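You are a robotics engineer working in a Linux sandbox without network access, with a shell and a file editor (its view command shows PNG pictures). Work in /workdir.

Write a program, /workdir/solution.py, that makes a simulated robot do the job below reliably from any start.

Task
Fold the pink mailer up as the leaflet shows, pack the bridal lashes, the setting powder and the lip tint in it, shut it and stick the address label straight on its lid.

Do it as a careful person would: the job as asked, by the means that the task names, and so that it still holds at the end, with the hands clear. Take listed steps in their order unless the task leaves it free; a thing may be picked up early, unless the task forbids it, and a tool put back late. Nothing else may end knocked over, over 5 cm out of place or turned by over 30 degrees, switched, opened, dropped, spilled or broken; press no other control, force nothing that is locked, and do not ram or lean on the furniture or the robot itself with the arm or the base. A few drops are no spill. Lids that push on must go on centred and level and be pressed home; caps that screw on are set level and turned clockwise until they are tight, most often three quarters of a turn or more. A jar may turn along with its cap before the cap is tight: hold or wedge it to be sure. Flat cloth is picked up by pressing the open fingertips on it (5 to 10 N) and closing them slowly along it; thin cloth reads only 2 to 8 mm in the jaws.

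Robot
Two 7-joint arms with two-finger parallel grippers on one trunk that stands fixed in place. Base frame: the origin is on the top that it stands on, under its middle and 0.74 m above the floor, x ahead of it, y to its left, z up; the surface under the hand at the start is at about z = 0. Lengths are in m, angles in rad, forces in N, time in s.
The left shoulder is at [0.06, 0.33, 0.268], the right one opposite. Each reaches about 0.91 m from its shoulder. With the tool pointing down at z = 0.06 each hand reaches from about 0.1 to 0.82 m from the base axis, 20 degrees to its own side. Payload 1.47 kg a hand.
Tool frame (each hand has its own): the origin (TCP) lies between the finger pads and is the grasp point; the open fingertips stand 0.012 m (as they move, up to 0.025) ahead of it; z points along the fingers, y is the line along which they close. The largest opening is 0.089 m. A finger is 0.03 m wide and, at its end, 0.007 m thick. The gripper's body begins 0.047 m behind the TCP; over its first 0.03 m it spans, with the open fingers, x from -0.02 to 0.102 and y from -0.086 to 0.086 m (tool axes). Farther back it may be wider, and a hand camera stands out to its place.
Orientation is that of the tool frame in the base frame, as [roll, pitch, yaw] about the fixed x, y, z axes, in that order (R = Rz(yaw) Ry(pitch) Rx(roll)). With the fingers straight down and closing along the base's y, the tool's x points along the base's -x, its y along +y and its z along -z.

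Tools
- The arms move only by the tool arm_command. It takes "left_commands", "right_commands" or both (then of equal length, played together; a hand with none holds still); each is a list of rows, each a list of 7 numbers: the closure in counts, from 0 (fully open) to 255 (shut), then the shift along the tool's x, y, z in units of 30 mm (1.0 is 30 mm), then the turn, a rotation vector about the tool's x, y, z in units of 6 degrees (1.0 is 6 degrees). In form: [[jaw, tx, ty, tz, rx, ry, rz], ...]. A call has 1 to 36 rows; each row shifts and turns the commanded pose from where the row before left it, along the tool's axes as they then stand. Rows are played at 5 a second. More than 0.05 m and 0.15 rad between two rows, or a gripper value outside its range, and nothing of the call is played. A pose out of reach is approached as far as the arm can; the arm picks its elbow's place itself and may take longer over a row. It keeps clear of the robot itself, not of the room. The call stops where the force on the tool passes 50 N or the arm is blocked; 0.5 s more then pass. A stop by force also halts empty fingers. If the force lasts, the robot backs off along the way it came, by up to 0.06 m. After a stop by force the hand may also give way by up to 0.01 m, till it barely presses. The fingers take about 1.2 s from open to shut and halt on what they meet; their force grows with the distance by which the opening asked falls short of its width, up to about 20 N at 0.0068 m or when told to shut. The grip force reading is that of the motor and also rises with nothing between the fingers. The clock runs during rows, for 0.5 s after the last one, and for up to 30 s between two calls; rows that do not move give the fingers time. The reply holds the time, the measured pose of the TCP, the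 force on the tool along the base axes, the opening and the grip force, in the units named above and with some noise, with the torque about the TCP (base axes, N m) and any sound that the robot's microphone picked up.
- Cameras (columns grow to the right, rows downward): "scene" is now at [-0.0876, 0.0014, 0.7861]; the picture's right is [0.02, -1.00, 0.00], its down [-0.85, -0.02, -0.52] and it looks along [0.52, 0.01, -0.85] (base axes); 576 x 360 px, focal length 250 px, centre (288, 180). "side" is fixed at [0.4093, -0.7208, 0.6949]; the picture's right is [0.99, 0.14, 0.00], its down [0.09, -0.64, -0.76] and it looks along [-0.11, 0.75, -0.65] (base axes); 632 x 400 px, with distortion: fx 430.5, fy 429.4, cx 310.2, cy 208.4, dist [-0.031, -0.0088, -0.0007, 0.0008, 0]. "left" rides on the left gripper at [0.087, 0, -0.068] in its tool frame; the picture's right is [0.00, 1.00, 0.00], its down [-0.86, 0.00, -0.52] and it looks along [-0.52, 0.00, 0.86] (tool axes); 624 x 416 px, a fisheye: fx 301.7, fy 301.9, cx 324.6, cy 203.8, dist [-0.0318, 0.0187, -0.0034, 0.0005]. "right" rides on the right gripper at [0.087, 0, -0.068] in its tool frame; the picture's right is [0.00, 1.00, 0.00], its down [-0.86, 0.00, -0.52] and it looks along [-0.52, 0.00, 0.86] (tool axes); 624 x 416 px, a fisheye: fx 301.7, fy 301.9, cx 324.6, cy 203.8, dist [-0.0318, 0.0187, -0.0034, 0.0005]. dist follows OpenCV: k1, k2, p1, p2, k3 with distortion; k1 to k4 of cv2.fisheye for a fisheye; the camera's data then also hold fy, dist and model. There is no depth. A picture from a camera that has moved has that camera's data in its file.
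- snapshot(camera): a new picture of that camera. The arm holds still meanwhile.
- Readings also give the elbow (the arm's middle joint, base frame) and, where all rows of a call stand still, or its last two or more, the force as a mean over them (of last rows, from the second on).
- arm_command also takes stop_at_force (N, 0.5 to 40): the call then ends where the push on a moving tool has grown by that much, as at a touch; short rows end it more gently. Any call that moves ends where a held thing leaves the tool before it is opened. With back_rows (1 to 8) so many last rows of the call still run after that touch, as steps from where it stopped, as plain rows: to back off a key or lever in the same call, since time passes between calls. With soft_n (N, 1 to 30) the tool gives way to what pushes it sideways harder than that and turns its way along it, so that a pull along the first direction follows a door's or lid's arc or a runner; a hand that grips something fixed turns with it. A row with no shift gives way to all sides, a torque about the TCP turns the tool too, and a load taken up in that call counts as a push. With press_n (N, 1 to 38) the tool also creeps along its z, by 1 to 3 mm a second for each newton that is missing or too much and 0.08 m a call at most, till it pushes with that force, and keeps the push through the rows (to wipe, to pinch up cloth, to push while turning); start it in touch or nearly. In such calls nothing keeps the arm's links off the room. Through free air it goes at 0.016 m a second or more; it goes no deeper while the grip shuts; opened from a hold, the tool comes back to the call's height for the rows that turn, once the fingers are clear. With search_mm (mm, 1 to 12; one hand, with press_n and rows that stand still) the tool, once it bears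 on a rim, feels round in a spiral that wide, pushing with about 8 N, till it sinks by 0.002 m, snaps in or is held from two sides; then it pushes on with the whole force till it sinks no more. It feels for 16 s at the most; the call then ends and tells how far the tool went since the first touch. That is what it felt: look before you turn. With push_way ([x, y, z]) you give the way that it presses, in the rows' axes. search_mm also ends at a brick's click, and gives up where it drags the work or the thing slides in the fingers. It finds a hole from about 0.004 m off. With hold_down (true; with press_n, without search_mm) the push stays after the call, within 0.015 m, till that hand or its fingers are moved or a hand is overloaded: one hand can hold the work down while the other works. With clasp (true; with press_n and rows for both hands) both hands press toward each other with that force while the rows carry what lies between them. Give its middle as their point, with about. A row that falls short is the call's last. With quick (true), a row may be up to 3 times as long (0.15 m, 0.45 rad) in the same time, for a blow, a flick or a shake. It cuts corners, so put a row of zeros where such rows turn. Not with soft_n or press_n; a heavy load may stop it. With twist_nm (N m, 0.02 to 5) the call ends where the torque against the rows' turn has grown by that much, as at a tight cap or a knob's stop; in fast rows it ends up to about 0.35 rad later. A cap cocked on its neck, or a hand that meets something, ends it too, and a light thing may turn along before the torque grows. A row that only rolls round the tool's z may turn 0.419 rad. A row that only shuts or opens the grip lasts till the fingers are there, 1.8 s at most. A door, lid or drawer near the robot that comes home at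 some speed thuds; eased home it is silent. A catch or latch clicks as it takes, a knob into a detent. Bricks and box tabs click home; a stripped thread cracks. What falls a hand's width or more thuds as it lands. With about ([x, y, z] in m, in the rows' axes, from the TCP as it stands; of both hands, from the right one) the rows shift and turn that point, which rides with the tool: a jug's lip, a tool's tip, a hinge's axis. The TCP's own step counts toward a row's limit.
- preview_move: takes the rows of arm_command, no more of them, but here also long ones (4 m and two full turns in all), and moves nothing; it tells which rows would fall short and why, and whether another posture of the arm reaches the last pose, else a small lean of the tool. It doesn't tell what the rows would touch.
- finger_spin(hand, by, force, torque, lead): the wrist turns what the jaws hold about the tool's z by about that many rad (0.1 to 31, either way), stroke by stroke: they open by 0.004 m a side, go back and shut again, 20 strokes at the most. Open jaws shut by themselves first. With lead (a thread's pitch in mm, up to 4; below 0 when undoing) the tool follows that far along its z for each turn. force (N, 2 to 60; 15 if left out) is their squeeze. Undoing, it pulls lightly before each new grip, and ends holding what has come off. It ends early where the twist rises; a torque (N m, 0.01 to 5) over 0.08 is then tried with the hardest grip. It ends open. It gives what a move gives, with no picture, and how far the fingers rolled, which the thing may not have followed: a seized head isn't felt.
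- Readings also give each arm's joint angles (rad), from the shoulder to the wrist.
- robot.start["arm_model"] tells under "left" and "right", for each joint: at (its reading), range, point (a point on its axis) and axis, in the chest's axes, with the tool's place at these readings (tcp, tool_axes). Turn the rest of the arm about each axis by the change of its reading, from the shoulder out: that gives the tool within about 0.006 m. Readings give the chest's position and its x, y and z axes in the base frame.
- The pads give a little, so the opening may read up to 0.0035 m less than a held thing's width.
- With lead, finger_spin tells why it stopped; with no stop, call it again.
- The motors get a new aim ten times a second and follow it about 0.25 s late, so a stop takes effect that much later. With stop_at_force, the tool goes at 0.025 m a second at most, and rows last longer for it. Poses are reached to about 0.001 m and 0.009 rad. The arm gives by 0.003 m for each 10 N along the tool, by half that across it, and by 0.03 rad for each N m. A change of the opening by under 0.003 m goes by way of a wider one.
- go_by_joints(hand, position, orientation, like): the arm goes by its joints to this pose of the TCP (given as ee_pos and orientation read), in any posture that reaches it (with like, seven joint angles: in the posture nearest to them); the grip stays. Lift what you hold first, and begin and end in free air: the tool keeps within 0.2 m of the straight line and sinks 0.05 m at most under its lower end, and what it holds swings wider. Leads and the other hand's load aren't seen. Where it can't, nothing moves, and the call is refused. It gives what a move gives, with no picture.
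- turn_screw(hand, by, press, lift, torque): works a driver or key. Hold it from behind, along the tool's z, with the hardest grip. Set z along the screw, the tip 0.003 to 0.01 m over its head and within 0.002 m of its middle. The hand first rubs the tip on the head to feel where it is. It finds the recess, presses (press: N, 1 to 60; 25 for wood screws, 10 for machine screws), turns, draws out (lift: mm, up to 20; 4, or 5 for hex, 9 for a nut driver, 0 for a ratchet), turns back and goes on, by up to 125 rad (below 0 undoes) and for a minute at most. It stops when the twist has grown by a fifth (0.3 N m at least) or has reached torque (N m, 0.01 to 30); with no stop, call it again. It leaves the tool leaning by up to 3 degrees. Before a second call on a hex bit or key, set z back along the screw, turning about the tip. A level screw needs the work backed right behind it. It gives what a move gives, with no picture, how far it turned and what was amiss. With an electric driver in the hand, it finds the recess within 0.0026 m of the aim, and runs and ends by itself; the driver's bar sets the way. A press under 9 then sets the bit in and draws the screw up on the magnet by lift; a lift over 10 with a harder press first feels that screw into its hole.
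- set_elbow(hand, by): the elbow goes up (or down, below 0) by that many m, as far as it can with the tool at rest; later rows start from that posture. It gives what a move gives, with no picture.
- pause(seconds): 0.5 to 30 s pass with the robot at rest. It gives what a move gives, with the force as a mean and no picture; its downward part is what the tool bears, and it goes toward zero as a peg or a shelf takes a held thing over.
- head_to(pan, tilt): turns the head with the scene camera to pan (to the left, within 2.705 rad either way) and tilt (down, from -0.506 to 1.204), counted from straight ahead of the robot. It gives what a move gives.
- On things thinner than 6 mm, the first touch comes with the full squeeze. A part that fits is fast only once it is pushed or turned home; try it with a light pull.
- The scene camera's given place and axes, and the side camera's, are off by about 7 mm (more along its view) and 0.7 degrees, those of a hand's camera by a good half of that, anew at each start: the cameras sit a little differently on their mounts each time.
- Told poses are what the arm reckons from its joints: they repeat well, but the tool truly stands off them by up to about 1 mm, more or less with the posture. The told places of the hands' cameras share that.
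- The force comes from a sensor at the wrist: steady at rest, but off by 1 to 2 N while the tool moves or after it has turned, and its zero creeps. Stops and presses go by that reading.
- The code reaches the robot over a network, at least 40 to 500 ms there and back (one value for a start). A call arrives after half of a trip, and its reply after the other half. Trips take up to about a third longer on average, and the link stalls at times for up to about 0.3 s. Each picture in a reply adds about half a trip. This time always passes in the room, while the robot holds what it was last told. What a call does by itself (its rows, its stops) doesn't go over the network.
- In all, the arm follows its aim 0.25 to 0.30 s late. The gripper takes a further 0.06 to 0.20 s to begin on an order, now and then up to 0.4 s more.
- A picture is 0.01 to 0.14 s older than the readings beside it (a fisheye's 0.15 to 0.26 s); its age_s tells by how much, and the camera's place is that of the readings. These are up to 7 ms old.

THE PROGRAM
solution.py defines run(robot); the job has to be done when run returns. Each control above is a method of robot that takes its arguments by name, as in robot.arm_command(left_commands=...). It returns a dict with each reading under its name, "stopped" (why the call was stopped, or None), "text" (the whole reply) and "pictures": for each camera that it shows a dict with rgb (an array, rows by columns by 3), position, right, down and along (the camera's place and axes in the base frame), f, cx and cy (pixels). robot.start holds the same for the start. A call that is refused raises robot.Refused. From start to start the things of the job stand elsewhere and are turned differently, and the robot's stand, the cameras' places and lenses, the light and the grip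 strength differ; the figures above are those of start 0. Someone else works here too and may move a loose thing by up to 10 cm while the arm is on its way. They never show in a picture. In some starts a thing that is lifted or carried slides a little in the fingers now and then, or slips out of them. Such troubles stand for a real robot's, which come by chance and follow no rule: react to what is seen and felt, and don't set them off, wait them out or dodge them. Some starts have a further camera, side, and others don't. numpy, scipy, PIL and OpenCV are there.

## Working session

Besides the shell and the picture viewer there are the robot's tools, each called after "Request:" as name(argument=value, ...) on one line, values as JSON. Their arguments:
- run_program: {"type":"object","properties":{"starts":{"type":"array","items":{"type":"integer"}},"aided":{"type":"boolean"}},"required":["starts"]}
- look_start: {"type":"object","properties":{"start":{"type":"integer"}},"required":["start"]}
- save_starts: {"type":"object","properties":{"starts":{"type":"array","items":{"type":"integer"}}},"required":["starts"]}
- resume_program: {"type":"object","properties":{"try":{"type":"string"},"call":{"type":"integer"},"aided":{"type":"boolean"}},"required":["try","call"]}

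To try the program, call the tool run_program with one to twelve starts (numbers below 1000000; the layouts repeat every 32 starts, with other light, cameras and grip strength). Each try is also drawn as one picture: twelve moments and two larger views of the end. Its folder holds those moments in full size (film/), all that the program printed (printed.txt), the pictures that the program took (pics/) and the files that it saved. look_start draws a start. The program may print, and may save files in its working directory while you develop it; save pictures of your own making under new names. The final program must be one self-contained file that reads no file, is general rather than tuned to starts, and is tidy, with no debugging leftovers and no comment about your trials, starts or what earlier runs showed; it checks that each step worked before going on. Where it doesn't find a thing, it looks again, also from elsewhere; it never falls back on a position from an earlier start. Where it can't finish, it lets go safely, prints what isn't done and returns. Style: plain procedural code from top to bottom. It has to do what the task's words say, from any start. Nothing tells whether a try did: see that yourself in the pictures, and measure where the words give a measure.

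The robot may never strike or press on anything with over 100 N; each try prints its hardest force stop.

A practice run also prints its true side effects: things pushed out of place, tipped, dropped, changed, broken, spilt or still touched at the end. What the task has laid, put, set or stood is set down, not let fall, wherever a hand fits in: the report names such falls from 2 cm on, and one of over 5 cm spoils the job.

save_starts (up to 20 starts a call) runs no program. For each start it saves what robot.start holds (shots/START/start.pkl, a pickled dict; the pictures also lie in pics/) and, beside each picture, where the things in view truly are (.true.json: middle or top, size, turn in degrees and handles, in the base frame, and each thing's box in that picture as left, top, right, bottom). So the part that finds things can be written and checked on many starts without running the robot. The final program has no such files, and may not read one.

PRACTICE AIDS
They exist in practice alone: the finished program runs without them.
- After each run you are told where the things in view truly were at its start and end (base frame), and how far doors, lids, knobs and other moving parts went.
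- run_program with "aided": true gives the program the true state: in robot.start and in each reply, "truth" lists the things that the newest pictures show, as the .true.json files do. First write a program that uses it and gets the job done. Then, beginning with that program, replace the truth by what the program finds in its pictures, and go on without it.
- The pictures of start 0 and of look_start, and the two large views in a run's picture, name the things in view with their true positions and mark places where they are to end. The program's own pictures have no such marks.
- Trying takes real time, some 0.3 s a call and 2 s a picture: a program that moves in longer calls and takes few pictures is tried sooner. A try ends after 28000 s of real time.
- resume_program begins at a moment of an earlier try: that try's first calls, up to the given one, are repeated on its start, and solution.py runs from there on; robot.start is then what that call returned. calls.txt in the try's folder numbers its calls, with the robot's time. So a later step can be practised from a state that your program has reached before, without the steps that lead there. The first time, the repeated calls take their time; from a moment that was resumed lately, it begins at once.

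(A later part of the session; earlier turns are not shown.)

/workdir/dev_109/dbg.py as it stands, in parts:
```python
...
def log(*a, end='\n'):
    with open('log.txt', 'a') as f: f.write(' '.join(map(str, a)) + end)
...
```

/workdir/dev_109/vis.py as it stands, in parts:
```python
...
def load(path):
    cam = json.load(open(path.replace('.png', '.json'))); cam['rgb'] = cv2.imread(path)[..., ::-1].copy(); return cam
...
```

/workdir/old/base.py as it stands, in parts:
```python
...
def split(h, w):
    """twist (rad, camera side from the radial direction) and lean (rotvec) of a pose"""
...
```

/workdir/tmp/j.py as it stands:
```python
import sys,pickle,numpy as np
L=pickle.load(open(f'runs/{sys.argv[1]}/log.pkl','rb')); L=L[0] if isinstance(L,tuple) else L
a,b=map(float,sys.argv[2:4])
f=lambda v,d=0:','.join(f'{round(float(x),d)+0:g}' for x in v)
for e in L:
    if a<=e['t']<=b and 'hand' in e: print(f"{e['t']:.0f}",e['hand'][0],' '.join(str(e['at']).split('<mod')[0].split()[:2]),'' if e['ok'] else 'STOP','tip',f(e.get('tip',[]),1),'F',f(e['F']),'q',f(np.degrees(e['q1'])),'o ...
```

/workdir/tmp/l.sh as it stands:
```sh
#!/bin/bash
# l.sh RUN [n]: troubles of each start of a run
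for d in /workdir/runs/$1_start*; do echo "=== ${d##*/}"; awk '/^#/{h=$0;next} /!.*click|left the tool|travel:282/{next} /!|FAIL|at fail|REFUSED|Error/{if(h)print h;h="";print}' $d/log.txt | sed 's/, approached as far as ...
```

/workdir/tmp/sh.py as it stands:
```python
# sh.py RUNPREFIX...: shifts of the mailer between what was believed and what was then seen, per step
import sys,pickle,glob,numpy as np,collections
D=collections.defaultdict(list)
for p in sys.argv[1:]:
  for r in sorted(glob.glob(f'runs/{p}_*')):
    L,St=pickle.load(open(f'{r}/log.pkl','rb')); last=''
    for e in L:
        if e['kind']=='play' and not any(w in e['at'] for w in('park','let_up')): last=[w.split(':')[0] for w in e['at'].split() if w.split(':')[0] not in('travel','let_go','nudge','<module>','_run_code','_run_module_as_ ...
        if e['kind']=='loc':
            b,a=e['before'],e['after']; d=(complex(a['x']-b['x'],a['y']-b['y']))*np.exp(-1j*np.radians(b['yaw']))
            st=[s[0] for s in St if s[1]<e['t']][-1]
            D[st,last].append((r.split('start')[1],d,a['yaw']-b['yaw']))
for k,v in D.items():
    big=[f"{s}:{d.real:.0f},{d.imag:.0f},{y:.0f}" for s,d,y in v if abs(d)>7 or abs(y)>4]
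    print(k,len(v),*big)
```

```bash
cd /workdir; tmp/l.sh 109 7; python3 tmp/sh.py 109 | cut -c1-200
```

```text
=== 109_start33
The mailer is folded, packed, shut and labelled.
=== 109_start39
The mailer is folded, packed, shut and labelled.
=== 109_start44
The mailer is folded, packed, shut and labelled.
=== 109_start47
The mailer is folded, packed, shut and labelled.
=== 109_start48
The mailer is folded, packed, shut and labelled.
=== 109_start51
# lock the other side t510.9
   ! t542 right hand out of reach (row 10: joint 1 at its end (1 is at the shoulder); short by 0.005 m and 0.035 rad) fold_ears:1023 make_side:1112
  FAIL a hand was stopped on its way fold_ears:1023 make_side:1112
  at fail t542 L(-3,-51,40)F(-3,-2,1)o3.2 R(83,23,16)F(3,0,3)o0.0 fw=90/90 bw=88/86 rfe=-6/0 rbe=135/-24 d=0.6,0.3,-0.8
The mailer is folded, packed, shut and labelled.
=== 109_start61
# pack the setting powder t595.3
  REFUSED arm_command row 1 steps farther than a row can; nothing moved travel:284 pack:1207  _run_code:88
   ! t628 left hand out of reach (row 21: the arm would meet the robot's body; short by 0.014 m and 0.14 rad) withdraw:1434 
# fold one wing t738.0
  FAIL the wing was not caught fold_wing:1246 
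  at fail t774 L(2,-54,39)F(0,0,1)o2.9 R(148,72,115)F(4,3,1)o72.3 fw=90/90 bw=91/86 lwt=94/90 liw=86/90 rlw=14/0 d=1.1,-2.6,1.1
The mailer is folded, packed, shut and labelled.
=== 109_start62
The mailer is folded, packed, shut and labelled.
=== 109_start63
The mailer is folded, packed, shut and labelled.
=== 109_start73
The mailer is folded, packed, shut and labelled.
=== 109_start75
# raise the back wall t278.7
   ! t337 stopped in row 9 (left hand): force 50 N push_back:984 
  FAIL a hand was stopped on its way push_back:984 
  at fail t337 L(-69,-15,6)F(0,-3,3)o0.0 R(-60,20,43)F(-1,0,6)o0.0 fw=80/82 bw=132/46 l=-48/2 tf=6/8 d=-0.2,-3.7,-0.6
  FAIL the lid slipped off the fingers push_back:985 
  at fail t443 L(-70,-12,6)F(-2,-3,25)o0.0 R(-56,11,26)F(-2,-2,2)o0.0 fw=81/81 bw=44/61 l=-24/-29 d=1.9,0.5,-0.3
   ! t509 stopped in row 1 (left hand): force 50 N let_go:764 release:771
=== 109_start87
# lock the other side t482.6
   ! t547 left hand out of reach (row 3: joint 1 at its end (1 is at the shoulder); short by 0.011 m and 0.122 rad) roll_side:1096 make_side:1121
  FAIL a hand was stopped on its way roll_side:1096 make_side:1121
  at fail t547 L(-75,-4,51)F(0,0,2)o39.9 R(0,-51,40)F(-2,1,0)o2.7 fw=90/90 lfe=94/90 lbe=94/90 low=90/42 lwt=92/42 liw=23/62 d=-0.9,0.2,0.1
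   ! t590 stopped in row 6 (left hand): force 52 N roll_side:1096 make_side:1121
  FAIL a hand was stopped on its way roll_side:1096 make_side:1121
  at fail t590 L(-66,-1,70)F(-1,0,2)o61.6 R(2,-52,40)F(0,0,1)o2.7 fw=90/90 lfe=94/90 lbe=96/90 low=90/42 lwt=48/42 liw=-4/62 d=3.4,0.3,-0.4
('raise the front wall', 'look_from') 5
('raise the front wall', 'raise_flap') 12
('crease the back wall', 'slide') 12
('crease the back wall', 'lever_back') 5
('raise the back wall', 'slide') 12
('raise the back wall', 'push_back') 11 39:-4,-8,-1 48:-6,-5,-1 51:-6,-7,-1 61:6,-4,1 87:6,-4,1
('lock one side', 'slide') 26
('lock one side', 'press_tab') 11
('lock the other side', 'release') 11
('lock the other side', 'slide') 17
('lock the other side', 'press_tab') 10
('pack the setting powder', 'release') 10
('pack the bridal lashes', 'pack') 10 39:2,17,3
('pack the lip tint', 'pack') 10
('fold one wing', 'pack') 10
('fold one wing', 'fold_wing') 10
('fold the other wing', 'release') 10
('fold the other wing', 'slide') 10
('fold the other wing', 'fold_wing') 10
('shut the lid', 'bend_tuck') 10
('shut the lid', 'slide') 10
('shut the lid', 'close_lid') 10
('make room for the label', 'present_lid') 10
('crease the back wall', 'look_from') 7
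('crease the back wall', 'raise_flap') 7 39:7,-3,2 73:-7,-2,-2
('crease the front wall', 'slide') 7
('crease the front wall', 'release') 7
('raise the back wall', 'release') 8
('fold one wing', 'slide') 10
('bend the tuck flap', 'slide') 5
('lock the other side', 'withdraw') 3 87:16,3,0
('pack the setting powder', 'withdraw') 1
('fold one wing', 'withdraw') 1
('raise the back wall', 'withdraw') 2 75:2,-33,-5
('lock the other side', 'grip_front') 1
```

```bash
cd /workdir; grep -A12 "^# pack the setting" runs/109_start61/log.txt | cut -c1-220; python3 tmp/j.py 109_start61 598 640 | cut -c1-160; echo; grep -A9 "^# lock the other" runs/109_start87/log.txt | cut -c1-200;  python3 tmp/j.py 109_start87 482 548 | grep " l " | cut -c1-160; echo; grep -A5 "^# lock the other" runs/109_start51/log.txt | cut -c1-200; python3 tmp/j.py 109_start51 510 543 | grep " r " | cut -c1-160
```

```text
# pack the setting powder t595.3
  loc t602 (354,-102,-82) tf=6/9 lwt=94/90 d=0.1,-2.1,1.0 b1.9 1s
  find settin ('188,187,90', '1.6,-2.6,-1,0')
  find settin ('183,156,90', '-3.1,-3.8,-1,0')
  find settin ('182,155,2', '-4.4,-5.3,0.5,0')
   ! t623 stopped in row 7 (left hand): the held thing left the tool travel:284 pack:1207
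  REFUSED arm_command row 1 steps farther than a row can; nothing moved travel:284 pack:1207 <module>:74 _run_code:88
   ! t628 left hand out of reach, approached as far as the arm can: row 21 (row 21: the arm would meet the robot's body; short by 0.014 m and 0.14 rad) withdraw:1434 <module>:74
  elbow t632 left -26,-40,46,135,28,77,96 -> 6,-28,22,136,11,70,112
  loc t634 (354,-102,-82) tf=6/9 lwt=94/90 d=-0.4,-2.2,1.0 b1.8 1s
  find settin ('187,148,90', '-0.3,-2.7,-1,0')
  find settin ('184,146,90', '-3.2,-4.6,-1,0')
  find settin None
598 r let_go:764 release:771  tip 15.2,-52.7,82.4 F -1,-3,-1 q -4,-27,36,162,51,45,73 o40.0
601 r travel:284 park:582  tip 246.9,-35.4,235.1 F -2,-2,-2 q -27,-39,18,143,12,74,74 o88.9
608 l travel:284 sight:1138  tip -280.7,-107.8,165 F 1,0,0 q 62,-54,-12,164,-11,69,10 o88.9
612 l travel:284 pick_up:1175  tip -311.2,-125.4,42.3 F 0,0,0 q 72,-33,-20,173,-23,51,-18 o88.9
614 l travel:284 pick_up:1175  tip -278.5,-132.8,41.3 F 0,0,0 q 74,-32,-21,173,-20,44,-18 o88.9
621 l pick_up:1183 pack:1206  tip -278.7,-134.2,5.8 F 0,0,0 q 61,-23,-12,177,-1,28,52 o55.9
628 l withdraw:1434 STOP tip 10.6,-79.5,234.6 F 0,0,0 q -39,-54,77,108,52,83,175 o23.9
631 l travel:284 park:582  tip -248,33.9,235.3 F 0,0,0 q -26,-40,46,135,28,77,96 o88.9
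640 l travel:284 sight:1138  tip -269.3,-128.3,164.9 F 1,0,0 q 52,-52,3,164,3,69,-3 o88.9

# lock the other side t482.6
  loc t489 (360,-282,-82) lbe=-31/-24 d=0.5,-2.2,0.1 b0.5 0s
  room fold_ears:1020 360,-282,-82 -33 -> 330,-272,-77 -4,7
  loc t500 (331,-273,-77) fw=90/90 bw=84/86 l=-27/-32 d=-0.1,-0.1,-0.2 b0.8 0s
  room raise_side:1065 331,-273,-77 2 -> 331,-263,-82 12,2
  loc t529 (331,-263,-82) fw=90/90 bw=84/86 l=-27/-32 lfe=94/90 lbe=96/90 d=0,-0.9,0.1 b0.5 0s
   ! t547 left hand out of reach, approached as far as the arm can: row 3 (row 3: joint 1 at its end (1 is at the shoulder); short by 0.011 m and 0.122 rad) roll_side:1096 make_side:1121
  FAIL a hand was stopped on its way roll_side:1096 make_side:1121
  at fail t547 L(-75,-4,51)F(0,0,2)o39.9 R(0,-51,40)F(-2,1,0)o2.7 fw=90/90 lfe=94/90 lbe=94/90 low=90/42 lwt=92/42 liw=23/62 d=-0.9,0.2,0.1
  loc t566 (332,-262,-82) tf=6/-0 low=47/42 lwt=47/42 liw=8/62 d=0.5,-1.3,-0.1 b0.9 0s
485 l let_go:764 release:771  tip -15,-52.6,82.2 F 1,1,-1 q 75,30,-9,104,21,28,149 o39.9
488 l travel:284 park:582  tip -247.4,34.4,234.9 F 1,1,-1 q 68,-1,-18,113,0,68,141 o88.9
503 l travel:284 fold_ears:1021  tip -167.5,93.8,18.3 F 0,1,0 q 65,21,-14,131,115,22,47 o0.0
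506 l fold_ears:1023 make_side:1112  tip -70.3,37.7,12.7 F 0,1,-1 q 118,51,-53,114,38,19,155 o0.0
513 l fold_ears:1025 make_side:1112  tip -166.6,21.3,19.5 F 1,1,0 q 65,18,-2,132,120,9,48 o0.0
516 l fold_ears:1023 make_side:1112  tip -71.4,-34,13.2 F 3,5,0 q 76,31,-11,112,39,30,136 o0.0
522 l fold_ears:1025 make_side:1112  tip -169.5,-23.9,15.3 F 1,1,-1 q 63,17,9,138,72,0,103 o0.0
527 l travel:284 park:582  tip -253.5,60,234.9 F 1,1,-1 q 69,-8,-17,120,-2,68,143 o88.9
539 l travel:284 raise_side:1068  tip -244.2,-5.2,137.4 F 0,1,0 q 109,-27,-58,151,-26,29,-102 o0.0
542 l raise_side:1071 make_side:1120  tip -223.9,-5.1,68.2 F 0,1,-1 q 140,-14,-89,151,-12,13,-112 o0.0
544 l raise_side:1073 make_side:1120  tip -97.9,-4.9,105.2 F 0,2,-1 q 175,-31,-113,124,-41,30,-84 o0.0
545 l raise_side:1075 make_side:1120  tip -77.6,-2.8,77.2 F 0,2,1 q 175,-51,-107,117,-66,41,-69 o39.5
547 l roll_side:1096 make_side:1121 STOP tip -75.3,-3.7,50.9 F 0,0,2 q 175,-79,-93,111,-87,70,-65 o39.9
548 l withdraw:1427  tip -78.7,-2.3,75.1 F 0,2,0 q 171,-78,-90,116,-89,67,-64 o39.5

# lock the other side t510.9
  loc t518 (337,260,-98) tf=6/8 rbe=-37/-24 d=1.7,0.9,-0.6 b2.3 0s
  room fold_ears:1020 337,260,-98 -8 -> 317,120,-83 5,40
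  loc t534 (319,119,-83) fw=90/90 bw=89/86 l=-26/-41 d=0.6,0.3,0.2 b0.7 0s
   ! t542 right hand out of reach, approached as far as the arm can: row 10 (row 10: joint 1 at its end (1 is at the shoulder); short by 0.005 m and 0.035 rad) fold_ears:1023 make_side:1112
  FAIL a hand was stopped on its way fold_ears:1023 make_side:1112
514 r let_go:764 release:771  tip 14.6,-51.5,82.9 F -1,-1,0 q 80,26,-13,111,22,25,150 o40.0
517 r travel:284 park:582  tip 247.4,34.7,235.1 F -1,0,0 q 73,-7,-21,119,-3,68,143 o88.7
530 r travel:284 park:582  tip 385.9,56.6,234.9 F -1,0,0 q 68,-30,-27,136,-14,71,139 o88.7
538 r travel:284 fold_ears:1021  tip 166.7,93.5,17.6 F -1,0,0 q 144,-36,-119,139,33,16,70 o0.0
542 r fold_ears:1023 make_side:1112 STOP tip 82.5,23.4,15.9 F 0,-2,3 q 175,-80,-95,134,66,-79,40 o0.0
```

```bash
cd /workdir; cat > tmp/w.py <<'E'
import pickle,glob,sys,numpy as np
for run in sys.argv[1:]:
  for d in sorted(glob.glob(f'runs/{run}_start*')):
    try: L=pickle.load(open(d+'/log.pkl','rb'))[0]
    except Exception: continue
    for h in ('left','right'):
        P=[e for e in L if e['kind']=='play' and e['hand']==h]
        idx=[k for k,e in enumerate(P) if e['at'].startswith('travel')]+[len(P)]
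        for a,b in zip(idx,idx[1:]):
            q=np.degrees([e['q1'] for e in P[a:b]]); f=lambda v:','.join(f'{x:.0f}' for x in v[[0,1,2,5]])
            if (abs(q[:,0]).max()>140 or abs(q[:,2]).max()>140 or (q[0,1]<0 and q[0,2]<-50 and q[0,0]>90)) and 'park' not in P[a]['at']:
                print(d[5:],h[0],f"{P[a]['t']:.0f}",P[a]['at'].split()[1].split(':')[0],f(np.degrees(P[a]['q0'])),'>',f(q[0]),'>',f(q[abs(q[:,0]).argmax()]),'' if all(e['ok'] for e in P[a:b]) else 'STOP')
E
python3 tmp/w.py 099 101 109; python3 - <<'E'
import pickle,numpy as np
s=pickle.load(open('/workdir/shots/0/start.pkl','rb'))
print([np.degrees(j['range']).round() for j in s['arm_model']['left']['joints']])
E
```

```text
099_start11 r 519 roll_side 25,-34,2,72 > 68,-75,-61,62 > 151,-35,-102,49 
099_start12 r 305 roll_side 51,-25,-26,70 > 86,-26,-77,41 > 166,-34,-125,50 
099_start16 r 6 look_from -70,67,105,96 > -139,73,147,79 > -139,73,147,79 
099_start16 r 12 look_from -139,73,147,79 > -161,82,134,95 > -161,82,134,95 
099_start16 r 23 look_from -161,82,134,95 > -92,12,151,53 > -92,12,151,53 
099_start16 r 31 look_from -92,12,151,53 > -105,27,154,70 > -105,27,154,70 
099_start16 r 51 raise_tuck -105,27,154,70 > -89,-31,157,25 > -89,-31,158,25 
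099_start21 l 590 fold_wing 40,-11,-4,68 > 121,-62,-88,-31 > 153,-56,-93,-34 
099_start29 r 981 take_label -110,-72,10,72 > -140,42,-9,109 > -140,42,-9,109 
099_start4 r 252 roll_side 73,-52,-11,66 > 101,-28,-94,54 > 157,-22,-122,40 
099_start5 l 599 fold_wing 63,-12,-26,68 > 120,-46,-95,-27 > 155,-38,-103,-25 
101_start11 l 994 present_lid 45,-49,-11,79 > 105,-16,-56,33 > 122,12,-45,35 
101_start11 r 1046 take_label -111,-73,10,73 > -155,39,-22,105 > -155,39,-22,105 
101_start17 r 227 fold_ears 33,-18,-5,68 > 106,-3,-65,25 > 106,-3,-65,25 
101_start17 r 253 right_back_wall 97,23,-65,38 > 166,49,-97,66 > 166,49,-97,66 
101_start17 r 262 roll_side 165,48,-104,72 > 148,29,-130,53 > 148,29,-130,53 
101_start31 r 211 fold_ears 31,-18,-3,68 > 136,-59,-96,-39 > 175,-70,-102,-64 
101_start41 r 953 take_label -111,-72,10,72 > -153,38,-25,102 > -153,36,-27,107 STOP
101_start41 r 981 take_label -73,-76,-23,77 > -136,45,-39,108 > -153,36,-28,107 STOP
109_start48 l 863 close_lid -68,13,125,15 > -93,-30,129,54 > -95,9,165,36 
109_start48 r 562 raise_side 51,-36,-12,72 > 98,-76,-66,67 > 171,-37,-114,52 
109_start51 l 336 push_back 22,-58,-12,84 > 91,-36,-78,49 > 91,-36,-78,49 
109_start51 r 538 fold_ears 68,-30,-27,71 > 144,-36,-119,16 > 175,-80,-95,-79 STOP
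109_start61 r 1004 take_label -75,-56,-23,72 > -103,57,-45,121 > -142,38,-5,104 
109_start62 l 574 fold_wing 54,-17,-21,68 > 101,-41,-89,14 > 134,-40,-94,1 
109_start73 l 901 present_lid 44,-41,-12,74 > 101,-0,-55,31 > 117,-30,-69,53 
109_start73 r 952 take_label -90,-53,-9,69 > -131,46,-39,109 > -161,33,-10,96 
109_start75 l 421 push_back 34,-50,-5,79 > 126,-1,-76,6 > 126,1,-76,4 
109_start75 r 473 grip_front 18,-56,-4,82 > 126,-45,-54,55 > 126,-45,-54,55 STOP
109_start87 l 539 raise_side 69,-8,-16,68 > 109,-27,-58,29 > 175,-31,-113,30 STOPTraceback (most recent call last):
  File "<stdin>", line 3, in <module>
KeyError: 'joints'
```

```bash
cd /workdir; grep -A30 "^# raise the back" runs/109_start75/log.txt | cut -c1-200;  python3 tmp/j.py 109_start75 305 338 | cut -c1-160; python3 tmp/j.py 109_start75 492 510 | cut -c1-160; python3 tmp/p.py 3 0.8 109_start75:337-338:scene,side 109_start75:443-444:scene,side 109_start75:509-510:scene,side
```

```text
# raise the back wall t278.7
  elbow t284 right 21,-55,44,171,45,58,133 -> 50,-44,11,174,13,46,157
  room push_back:971 251,-77,-107 -33 -> 231,-87,-127 1,23
  loc t296 (231,-89,-128) fw=89/90 bw=46/47 d=-0.9,-0.6,0.6 tilt=1 b0.7 0s
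  loc t302 (232,-88,-127) bw=46/46 tf=6/8 d=0.2,-0.9,0.4 b0.8 1s
  elbow t327 right 53,-49,-61,163,-37,52,-24 -> 21,-31,-24,166,1,43,-53
   ! t337 stopped in row 9 (left hand): the force on the tool passed its limit at 50 N (the readings are from after the stop) push_back:984 <module>:74
  FAIL a hand was stopped on its way push_back:984 <module>:74
  at fail t337 L(-69,-15,6)F(0,-3,3)o0.0 R(-60,20,43)F(-1,0,6)o0.0 fw=80/82 bw=132/46 l=-48/2 tf=6/8 d=-0.2,-3.7,-0.6
  loc t370 (204,-70,-132) l=-24/-29 tf=4/8 d=0.7,-1,0.3 b0.7 1s
  room push_back:971 204,-70,-132 -26 -> 214,-30,-127 10,9
  loc t395 (213,-33,-128) fw=89/90 bw=59/63 l=-24/-29 d=-1.3,-0.2,-0.0 b1.3 0s
  loc t409 (215,-32,-128) bw=59/61 l=-24/-29 tf=4/8 d=0.3,-0.7,-0.3 b0.7 1s
  FAIL the lid slipped off the fingers push_back:985 <module>:74
  at fail t443 L(-70,-12,6)F(-2,-3,25)o0.0 R(-56,11,26)F(-2,-2,2)o0.0 fw=81/81 bw=44/61 l=-24/-29 d=1.9,0.5,-0.3
  loc t462 (216,-35,-128) l=-24/-26 tf=4/8 d=1.3,-3.3,1.0 tilt=13 b2.1 1s
  elbow t475 right 126,-45,-54,162,-48,55,-121 -> 100,-32,-28,165,-25,42,-138
  room push_back:971 216,-35,-128 -10 -> 196,-65,-123 -2,61
  loc t486 (196,-67,-124) fw=76/90 bw=45/33 d=-0.7,-2.8,0.6 tilt=14 b1.7 0s
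   ! t509 stopped in row 1 (left hand): the force on the tool passed its limit at 50 N (the readings are from after the stop) let_go:764 release:771
  FAIL a hand was stopped on its way let_go:764 release:771
  at fail t509 L(-67,-11,7)F(-2,-1,5)o0.0 R(52,-64,27)F(2,1,0)o40.0 fw=74/90 bw=46/33 d=2.1,-6.9,0.6
# clear the hands t535.2
314 l travel:284 push_back:979  tip -69.7,-14.3,10 F 0,0,0 q 79,7,-21,154,-36,5,-124 o0.0
315 l hold:314 push_back:980  tip -69.6,-13.5,8.8 F 0,2,6 q 78,7,-21,153,-35,5,-125 o0.0
316 l hold:314 push_back:980  tip -69.5,-12.9,8.6 F 0,2,11 q 78,7,-20,153,-34,5,-126 o0.0
318 l hold:314 push_back:980  tip -69.1,-12.4,8.3 F 0,3,18 q 76,7,-19,153,-33,5,-127 o0.0
319 l hold:314 push_back:980  tip -68.9,-12.6,8.1 F 0,4,24 q 76,7,-18,153,-33,5,-127 o0.0
320 l hold:314 push_back:980  tip -68.9,-12.5,7.9 F 0,4,28 q 75,7,-17,153,-32,5,-128 o0.0
325 r travel:284 push_back:982  tip 98.6,200.8,85.2 F -1,2,0 q 53,-49,-61,163,-37,52,-24 o0.0
337 r push_back:984 STOP tip -60.3,19.5,42.6 F 1,1,6 q 12,2,26,146,36,45,47 o0.0
498 l travel:284 push_back:979  tip -65.9,-10.3,15.6 F 0,1,14 q 101,1,-41,158,-50,9,-105 o0.0
500 l hold:314 push_back:980  tip -66.3,-10.3,14.3 F -1,2,16 q 101,1,-41,158,-50,8,-105 o0.0
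501 l hold:314 push_back:980  tip -66.3,-9.9,12.5 F -2,2,19 q 101,2,-41,158,-50,8,-104 o0.0
502 l hold:314 push_back:980  tip -66.2,-9.9,12.1 F -2,3,24 q 101,2,-41,158,-50,7,-104 o0.0
504 l hold:314 push_back:980  tip -66,-9.9,11.8 F -2,5,30 q 100,2,-40,158,-50,7,-104 o0.0
505 l hold:314 push_back:980  tip -65.9,-9.8,11.5 F -2,7,36 q 100,2,-40,158,-50,7,-104 o0.0
506 l hold:314 push_back:980  tip -65.7,-9.6,11 F -2,7,43 q 100,2,-40,158,-50,7,-104 o0.0
507 l hold:314 push_back:980  tip -65.7,-9.6,11 F -3,5,43 q 100,2,-40,158,-51,6,-103 o0.0
509 r let_go:764 release:771 STOP tip 52.2,-63.9,27.1 F 0,-2,0 q 101,-16,-13,167,-36,38,-120 o40.0
6 (640, 1518, 3)
```

View /workdir/tmp/o.png

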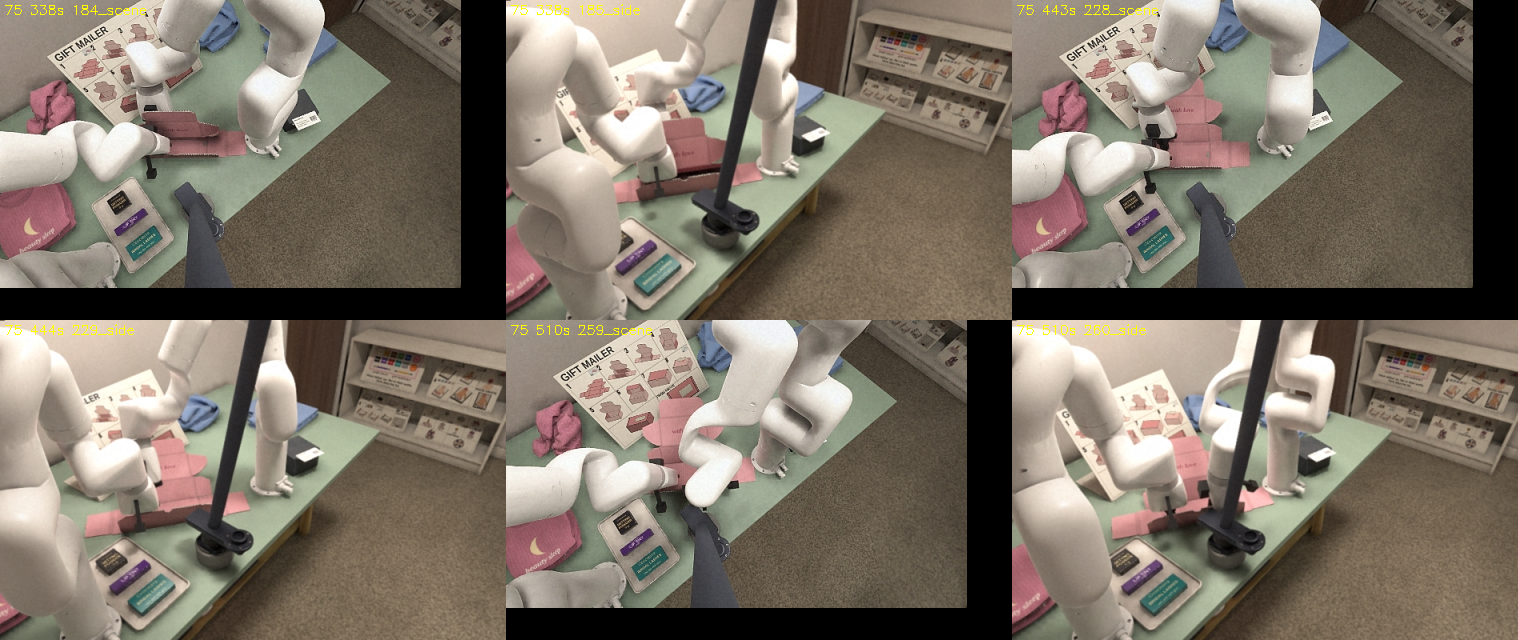

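```bash
cd /workdir; cat > tmp/w2.py <<'E'
import pickle,glob,sys,numpy as np
for run in sys.argv[1:]:
  for d in sorted(glob.glob(f'runs/{run}_start*')):
    L=pickle.load(open(d+'/log.pkl','rb'))[0]
    P=[e for e in L if e['kind']=='play' and 'push_back' in ' '.join(e['at'].split()[:2])]
    H=[e for e in P if e['at'].startswith('hold')]
    if not H: continue
    W=[e for e in P if e['at'].startswith('push_back') and e['hand']!=H[0]['hand']]
    f=lambda v:','.join(f'{x:.0f}' for x in v)
    H=[e for e in H if e['t']<W[0]['t']]
    print(d[5:],'H',f(H[-1]['tip'][1:]),f(H[-1]['F']),'W',*[f"({f(e['tip'][1:])})F{f(e['F'])}" for e in W[:4] if e['tip'][2]<50])
E
python3 tmp/w2.py 101 109
```

```text
101_start11 H -10,6 -4,4,30 W (19,32)F2,-2,21 (19,22)F0,-2,30Traceback (most recent call last):
  File "/workdir/tmp/w2.py", line 11, in <module>
    print(d[5:],'H',f(H[-1]['tip'][1:]),f(H[-1]['F']),'W',*[f"({f(e['tip'][1:])})F{f(e['F'])}" for e in W[:4] if e['tip'][2]<50])
                      ~^^^^
IndexError: list index out of range
```

```bash
cd /workdir; sed -i "s/    H=\[e for e in H if e\['t'\]<W\[0\]\['t'\]\]/    W=[e for e in W if e['t']>H[0]['t']]; H=[e for e in H if e['t']<W[0]['t']]/" tmp/w2.py; python3 tmp/w2.py 101 109
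```

```text
101_start11 H -10,6 -4,4,30 W (19,32)F2,-2,21 (19,22)F0,-2,30
101_start14 H -13,6 0,1,27 W (16,34)F-9,-1,14 (15,26)F-6,-2,20 (14,24)F-5,-2,20 (13,22)F-4,-3,23
101_start15 H -13,5 1,-0,28 W (14,36)F-5,-5,20 (11,28)F-0,-4,26 (10,26)F1,-3,26 (10,24)F1,-3,28
101_start17 H -11,6 1,2,28 W (17,35)F-8,-5,18 (14,27)F-2,-6,24 (13,25)F-2,-7,25 (12,23)F-2,-8,29
101_start26 H -12,6 -2,2,30 W (13,37)F-6,-4,19 (11,29)F-3,-3,24 (10,27)F-3,-4,25 (9,26)F-1,-4,27
101_start28 H -11,6 2,1,28 W (16,36)F1,-8,18 (13,27)F5,-6,23 (12,25)F6,-7,25 (12,24)F6,-8,28
101_start30 H -12,6 -3,-0,25 W (16,33)F-7,-0,17 (15,24)F-5,-4,24 (14,22)F-4,-3,24 (14,20)F-5,-5,28
101_start31 H -11,6 -0,0,24 W (16,35)F-8,-5,17 (12,28)F-4,-5,22 (12,25)F-2,-4,22 (11,24)F-3,-6,26
101_start38 H -11,6 -3,-4,29 W (19,31)F5,1,16 (20,22)F2,3,26 (19,20)F1,3,28
101_start41 H -10,6 -4,5,27 W (21,31)F5,-5,17 (21,22)F3,-5,25 (21,20)F2,-5,26 (20,19)F1,-5,30
101_start52 H -12,6 -1,1,30 W (16,34)F1,-1,15 (13,27)F4,-2,22 (12,24)F6,-1,22 (11,23)F7,-1,27
101_start55 H -11,6 -2,2,28 W (20,31)F3,-4,18 (20,22)F1,-4,27
109_start33 H -11,5 -2,0,29 W (16,35)F-8,-1,17 (12,27)F-4,-5,26 (12,25)F-3,-5,27
109_start39 H -12,6 -4,-3,28 W (15,34)F5,3,18 (14,25)F2,2,24 (13,22)F1,2,26 (14,19)F0,2,28
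109_start44 H -12,6 -0,4,24 W (15,35)F-6,-2,16 (12,27)F-3,-4,22 (12,25)F-3,-3,22 (11,23)F-2,-5,26
109_start47 H -11,6 -1,1,30 W (14,35)F-8,-4,18 (11,28)F-3,-2,24 (10,25)F-2,-2,25 (10,24)F-2,-3,28
109_start48 H -10,6 -4,-2,28 W (14,35)F6,3,18 (13,25)F2,2,24 (14,23)F1,3,27 (14,21)F0,3,29
109_start51 H -13,6 -4,-3,29 W (15,34)F5,4,17 (14,24)F2,4,23 (14,22)F1,4,25 (15,20)F0,4,28
109_start61 H -10,6 -3,5,27 W (16,34)F3,-10,18 (14,25)F-2,-8,25 (14,22)F-2,-8,27
109_start62 H -13,5 1,-1,29 W (15,36)F-7,-2,18 (11,27)F-3,-3,25 (10,25)F-2,-4,26 (10,23)F-2,-6,30
109_start63 H -13,6 2,-0,26 W (14,37)F-7,-2,18 (11,28)F-3,-3,23 (10,26)F-2,-3,25 (9,25)F-0,-3,28
109_start73 H -12,8 -2,3,30 W (15,37)F5,-5,22 (13,26)F1,-1,25 (13,24)F0,-1,27
109_start75 H -13,8 0,4,28 W (20,43)F1,1,6 (11,26)F-0,3,2 (-64,38)F0,-2,1
109_start87 H -11,6 -4,4,28 W (14,33)F4,-5,19 (14,24)F0,-2,28
```

```bash
cd /workdir; grep -n "^def " dev/see.py; sed -n '/^def patches/,$p' dev/see.py
```

```text
4:def panel(parent, hinge, axis, corners, mirror=False):
12:def blank():
33:def folded(state):
46:def view_of(camera, picture):
66:def camera_pose(view, state):
73:def project(view, points, state=M):
86:def cast(view, pixels, height):
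96:def from_above(view, layer, centre, reach, cell):
103:def silhouette(view, state):
112:def misfit(view, state, blur):
117:def fit(views, doubts, blurs=(16, 8, 4, 2)):
140:def find_blank(view):
155:def colour_of(view, name, slack):
163:def shows(view, name, centre):
167:def patches(view, name, top):
182:def sightings(view, name, top):
198:def find(views, name, top, near=None):
206:def look(*cameras):
211:def bareness(views):
217:def locate(*creases):
def patches(view, name, top):
    """Each patch with a thing's colour and about its size, as points of the plane of its top."""
    for slack in (-0.25, 0, 0.25):
        coloured = cv2.morphologyEx(colour_of(view, name, slack), cv2.MORPH_CLOSE, np.ones((3, 3)))
        for contour in cv2.findContours(coloured, cv2.RETR_LIST, cv2.CHAIN_APPROX_NONE)[0]:
            if cv2.contourArea(contour, oriented=True) > -60:
                continue
            rim = cast(view, contour[:, 0], top)
            if 40 < np.ptp(rim, axis=0).max() < 150:
                filled = from_above(view, cv2.drawContours(0 * coloured, [contour], 0, 1, -1), rim.mean(0), 80, 1) > 0.5
                smooth = cv2.morphologyEx(np.uint8(filled), cv2.MORPH_OPEN, cv2.getStructuringElement(cv2.MORPH_ELLIPSE, (15, 15)))
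                if smooth.any():
                    yield rim.mean(0) + np.pad(np.argwhere(smooth.T) - 80, ((0, 0), (0, 1)))


def sightings(view, name, top):
    """The likeness, top centre and yaw of each patch that may be the thing. A label has its feeder to its left."""
    for points in patches(view, name, top):
        centre, sides, yaw = cv2.minAreaRect(np.float32(points[:, :2]))
        centre, yaw = np.r_[centre, top], yaw + 90 * (sides[0] < sides[1])
        wrong = np.r_[np.sort(sides)[::-1] - SIZE[name][:2], 60 * (1 - len(points) / np.prod(sides))]
        sight = 1000 * np.array(view['position']) - centre
        likeness = np.exp(-wrong @ wrong / (90 if name == LABEL else 250)) * sight[2] / np.linalg.norm(sight)
        if name == LABEL:
            slate = (view['light'] < -0.25) & (view['blue'] > 0.05) & (view['blue'] < 0.28) & (view['red'] < 0.25)
            backing, yaw = max((from_above(view, slate, centre + 60 * heading(way + 90), 24, 4).mean(), way) for way in (yaw, yaw + 180))
            likeness *= backing
        if likeness > 0.15:
            yield likeness, centre, yaw


def find(views, name, top, near=None):
    """The top centre and yaw of a thing as the views back them best, or None."""
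    seen = [sighting for view in views for sighting in sightings(view, name, top)]
    backing = [sum(other[0] * np.exp(-np.linalg.norm(other[1] - centre) / 15) for other in seen)
               * (1 if near is None else np.exp(-np.sum((centre - near)[:2] ** 2) / 250 ** 2)) for _, centre, _ in seen]
    return seen[np.argmax(backing)][1:] if max(backing, default=0) > 0.3 else None


def look(*cameras):
    wait(0.5)
    return [view_of(camera, S['robot'].snapshot(camera=camera)['pictures'][camera]) for camera in cameras]


def bareness(views):
    """The share of the mailer's silhouette that isn't pink."""
    covered = [cv2.erode(silhouette(view, M), np.ones((4, 4))) * view['known'] for view in views]
    return sum((part * (1 - view['pink'])).sum() for part, view in zip(covered, views)) / (sum(part.sum() for part in covered) + 1)


def locate(*creases):
    """Looks where the mailer lies now and how far the named creases are bent; searches wider if it isn't as expected."""
    views, before = look(*HANDS, 'scene'), dict(M)
    if S['packed'] and M['lid'] < 80:
        stack = to_base([(x, y, z) for x in (-56, 56) for y in (-28, 36) for z in (3, 74)])
        for view in views:
            cv2.fillConvexPoly(view['known'], cv2.convexHull(np.int32(project(view, stack))), 0)

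    def wrongness(change):
        return sum((misfit(view, {**M, **change}, 4) ** 2).sum() for view in views)

    def try_out(changes):
        fit(views, {'x': 60, 'y': 60, 'yaw': 20}, (16, 8))
        best = min(changes, key=wrongness)
        if wrongness(best) < 0.8 * wrongness({}):
            M.update(best)

    for shift in [None, 0 * UP] + [70 * heading(way) for way in range(0, 360, 60)]:
        if shift is not None:
            M.clear()
            M.update(before, x=before['x'] + shift[0], y=before['y'] + shift[1])
            loose = not any(M['outer', side] for side in SIDES)
            creases = list(dict.fromkeys(['back'] * loose + ['lid', *creases]))
            if loose:
                try_out([{'base': base, 'back': back, 'lid': lid} for back in range(0, 91, 10) for lid in (-25, 0) for base in (0, back)])
        for crease in creases:
            try_out([{crease: angle} for angle in range(-70 * (crease == 'lid'), 111, 10)])
        fit(views, {'x': 30, 'y': 30, 'yaw': 15, **{crease: 15 for crease in [*creases] + ['base'] * bool(M['base'])}}, (8, 4, 2))
        if bareness(views) < 0.045:
            return
    M.clear()
    M.update(before)
    raise Failed('the mailer does not look as it should')
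```

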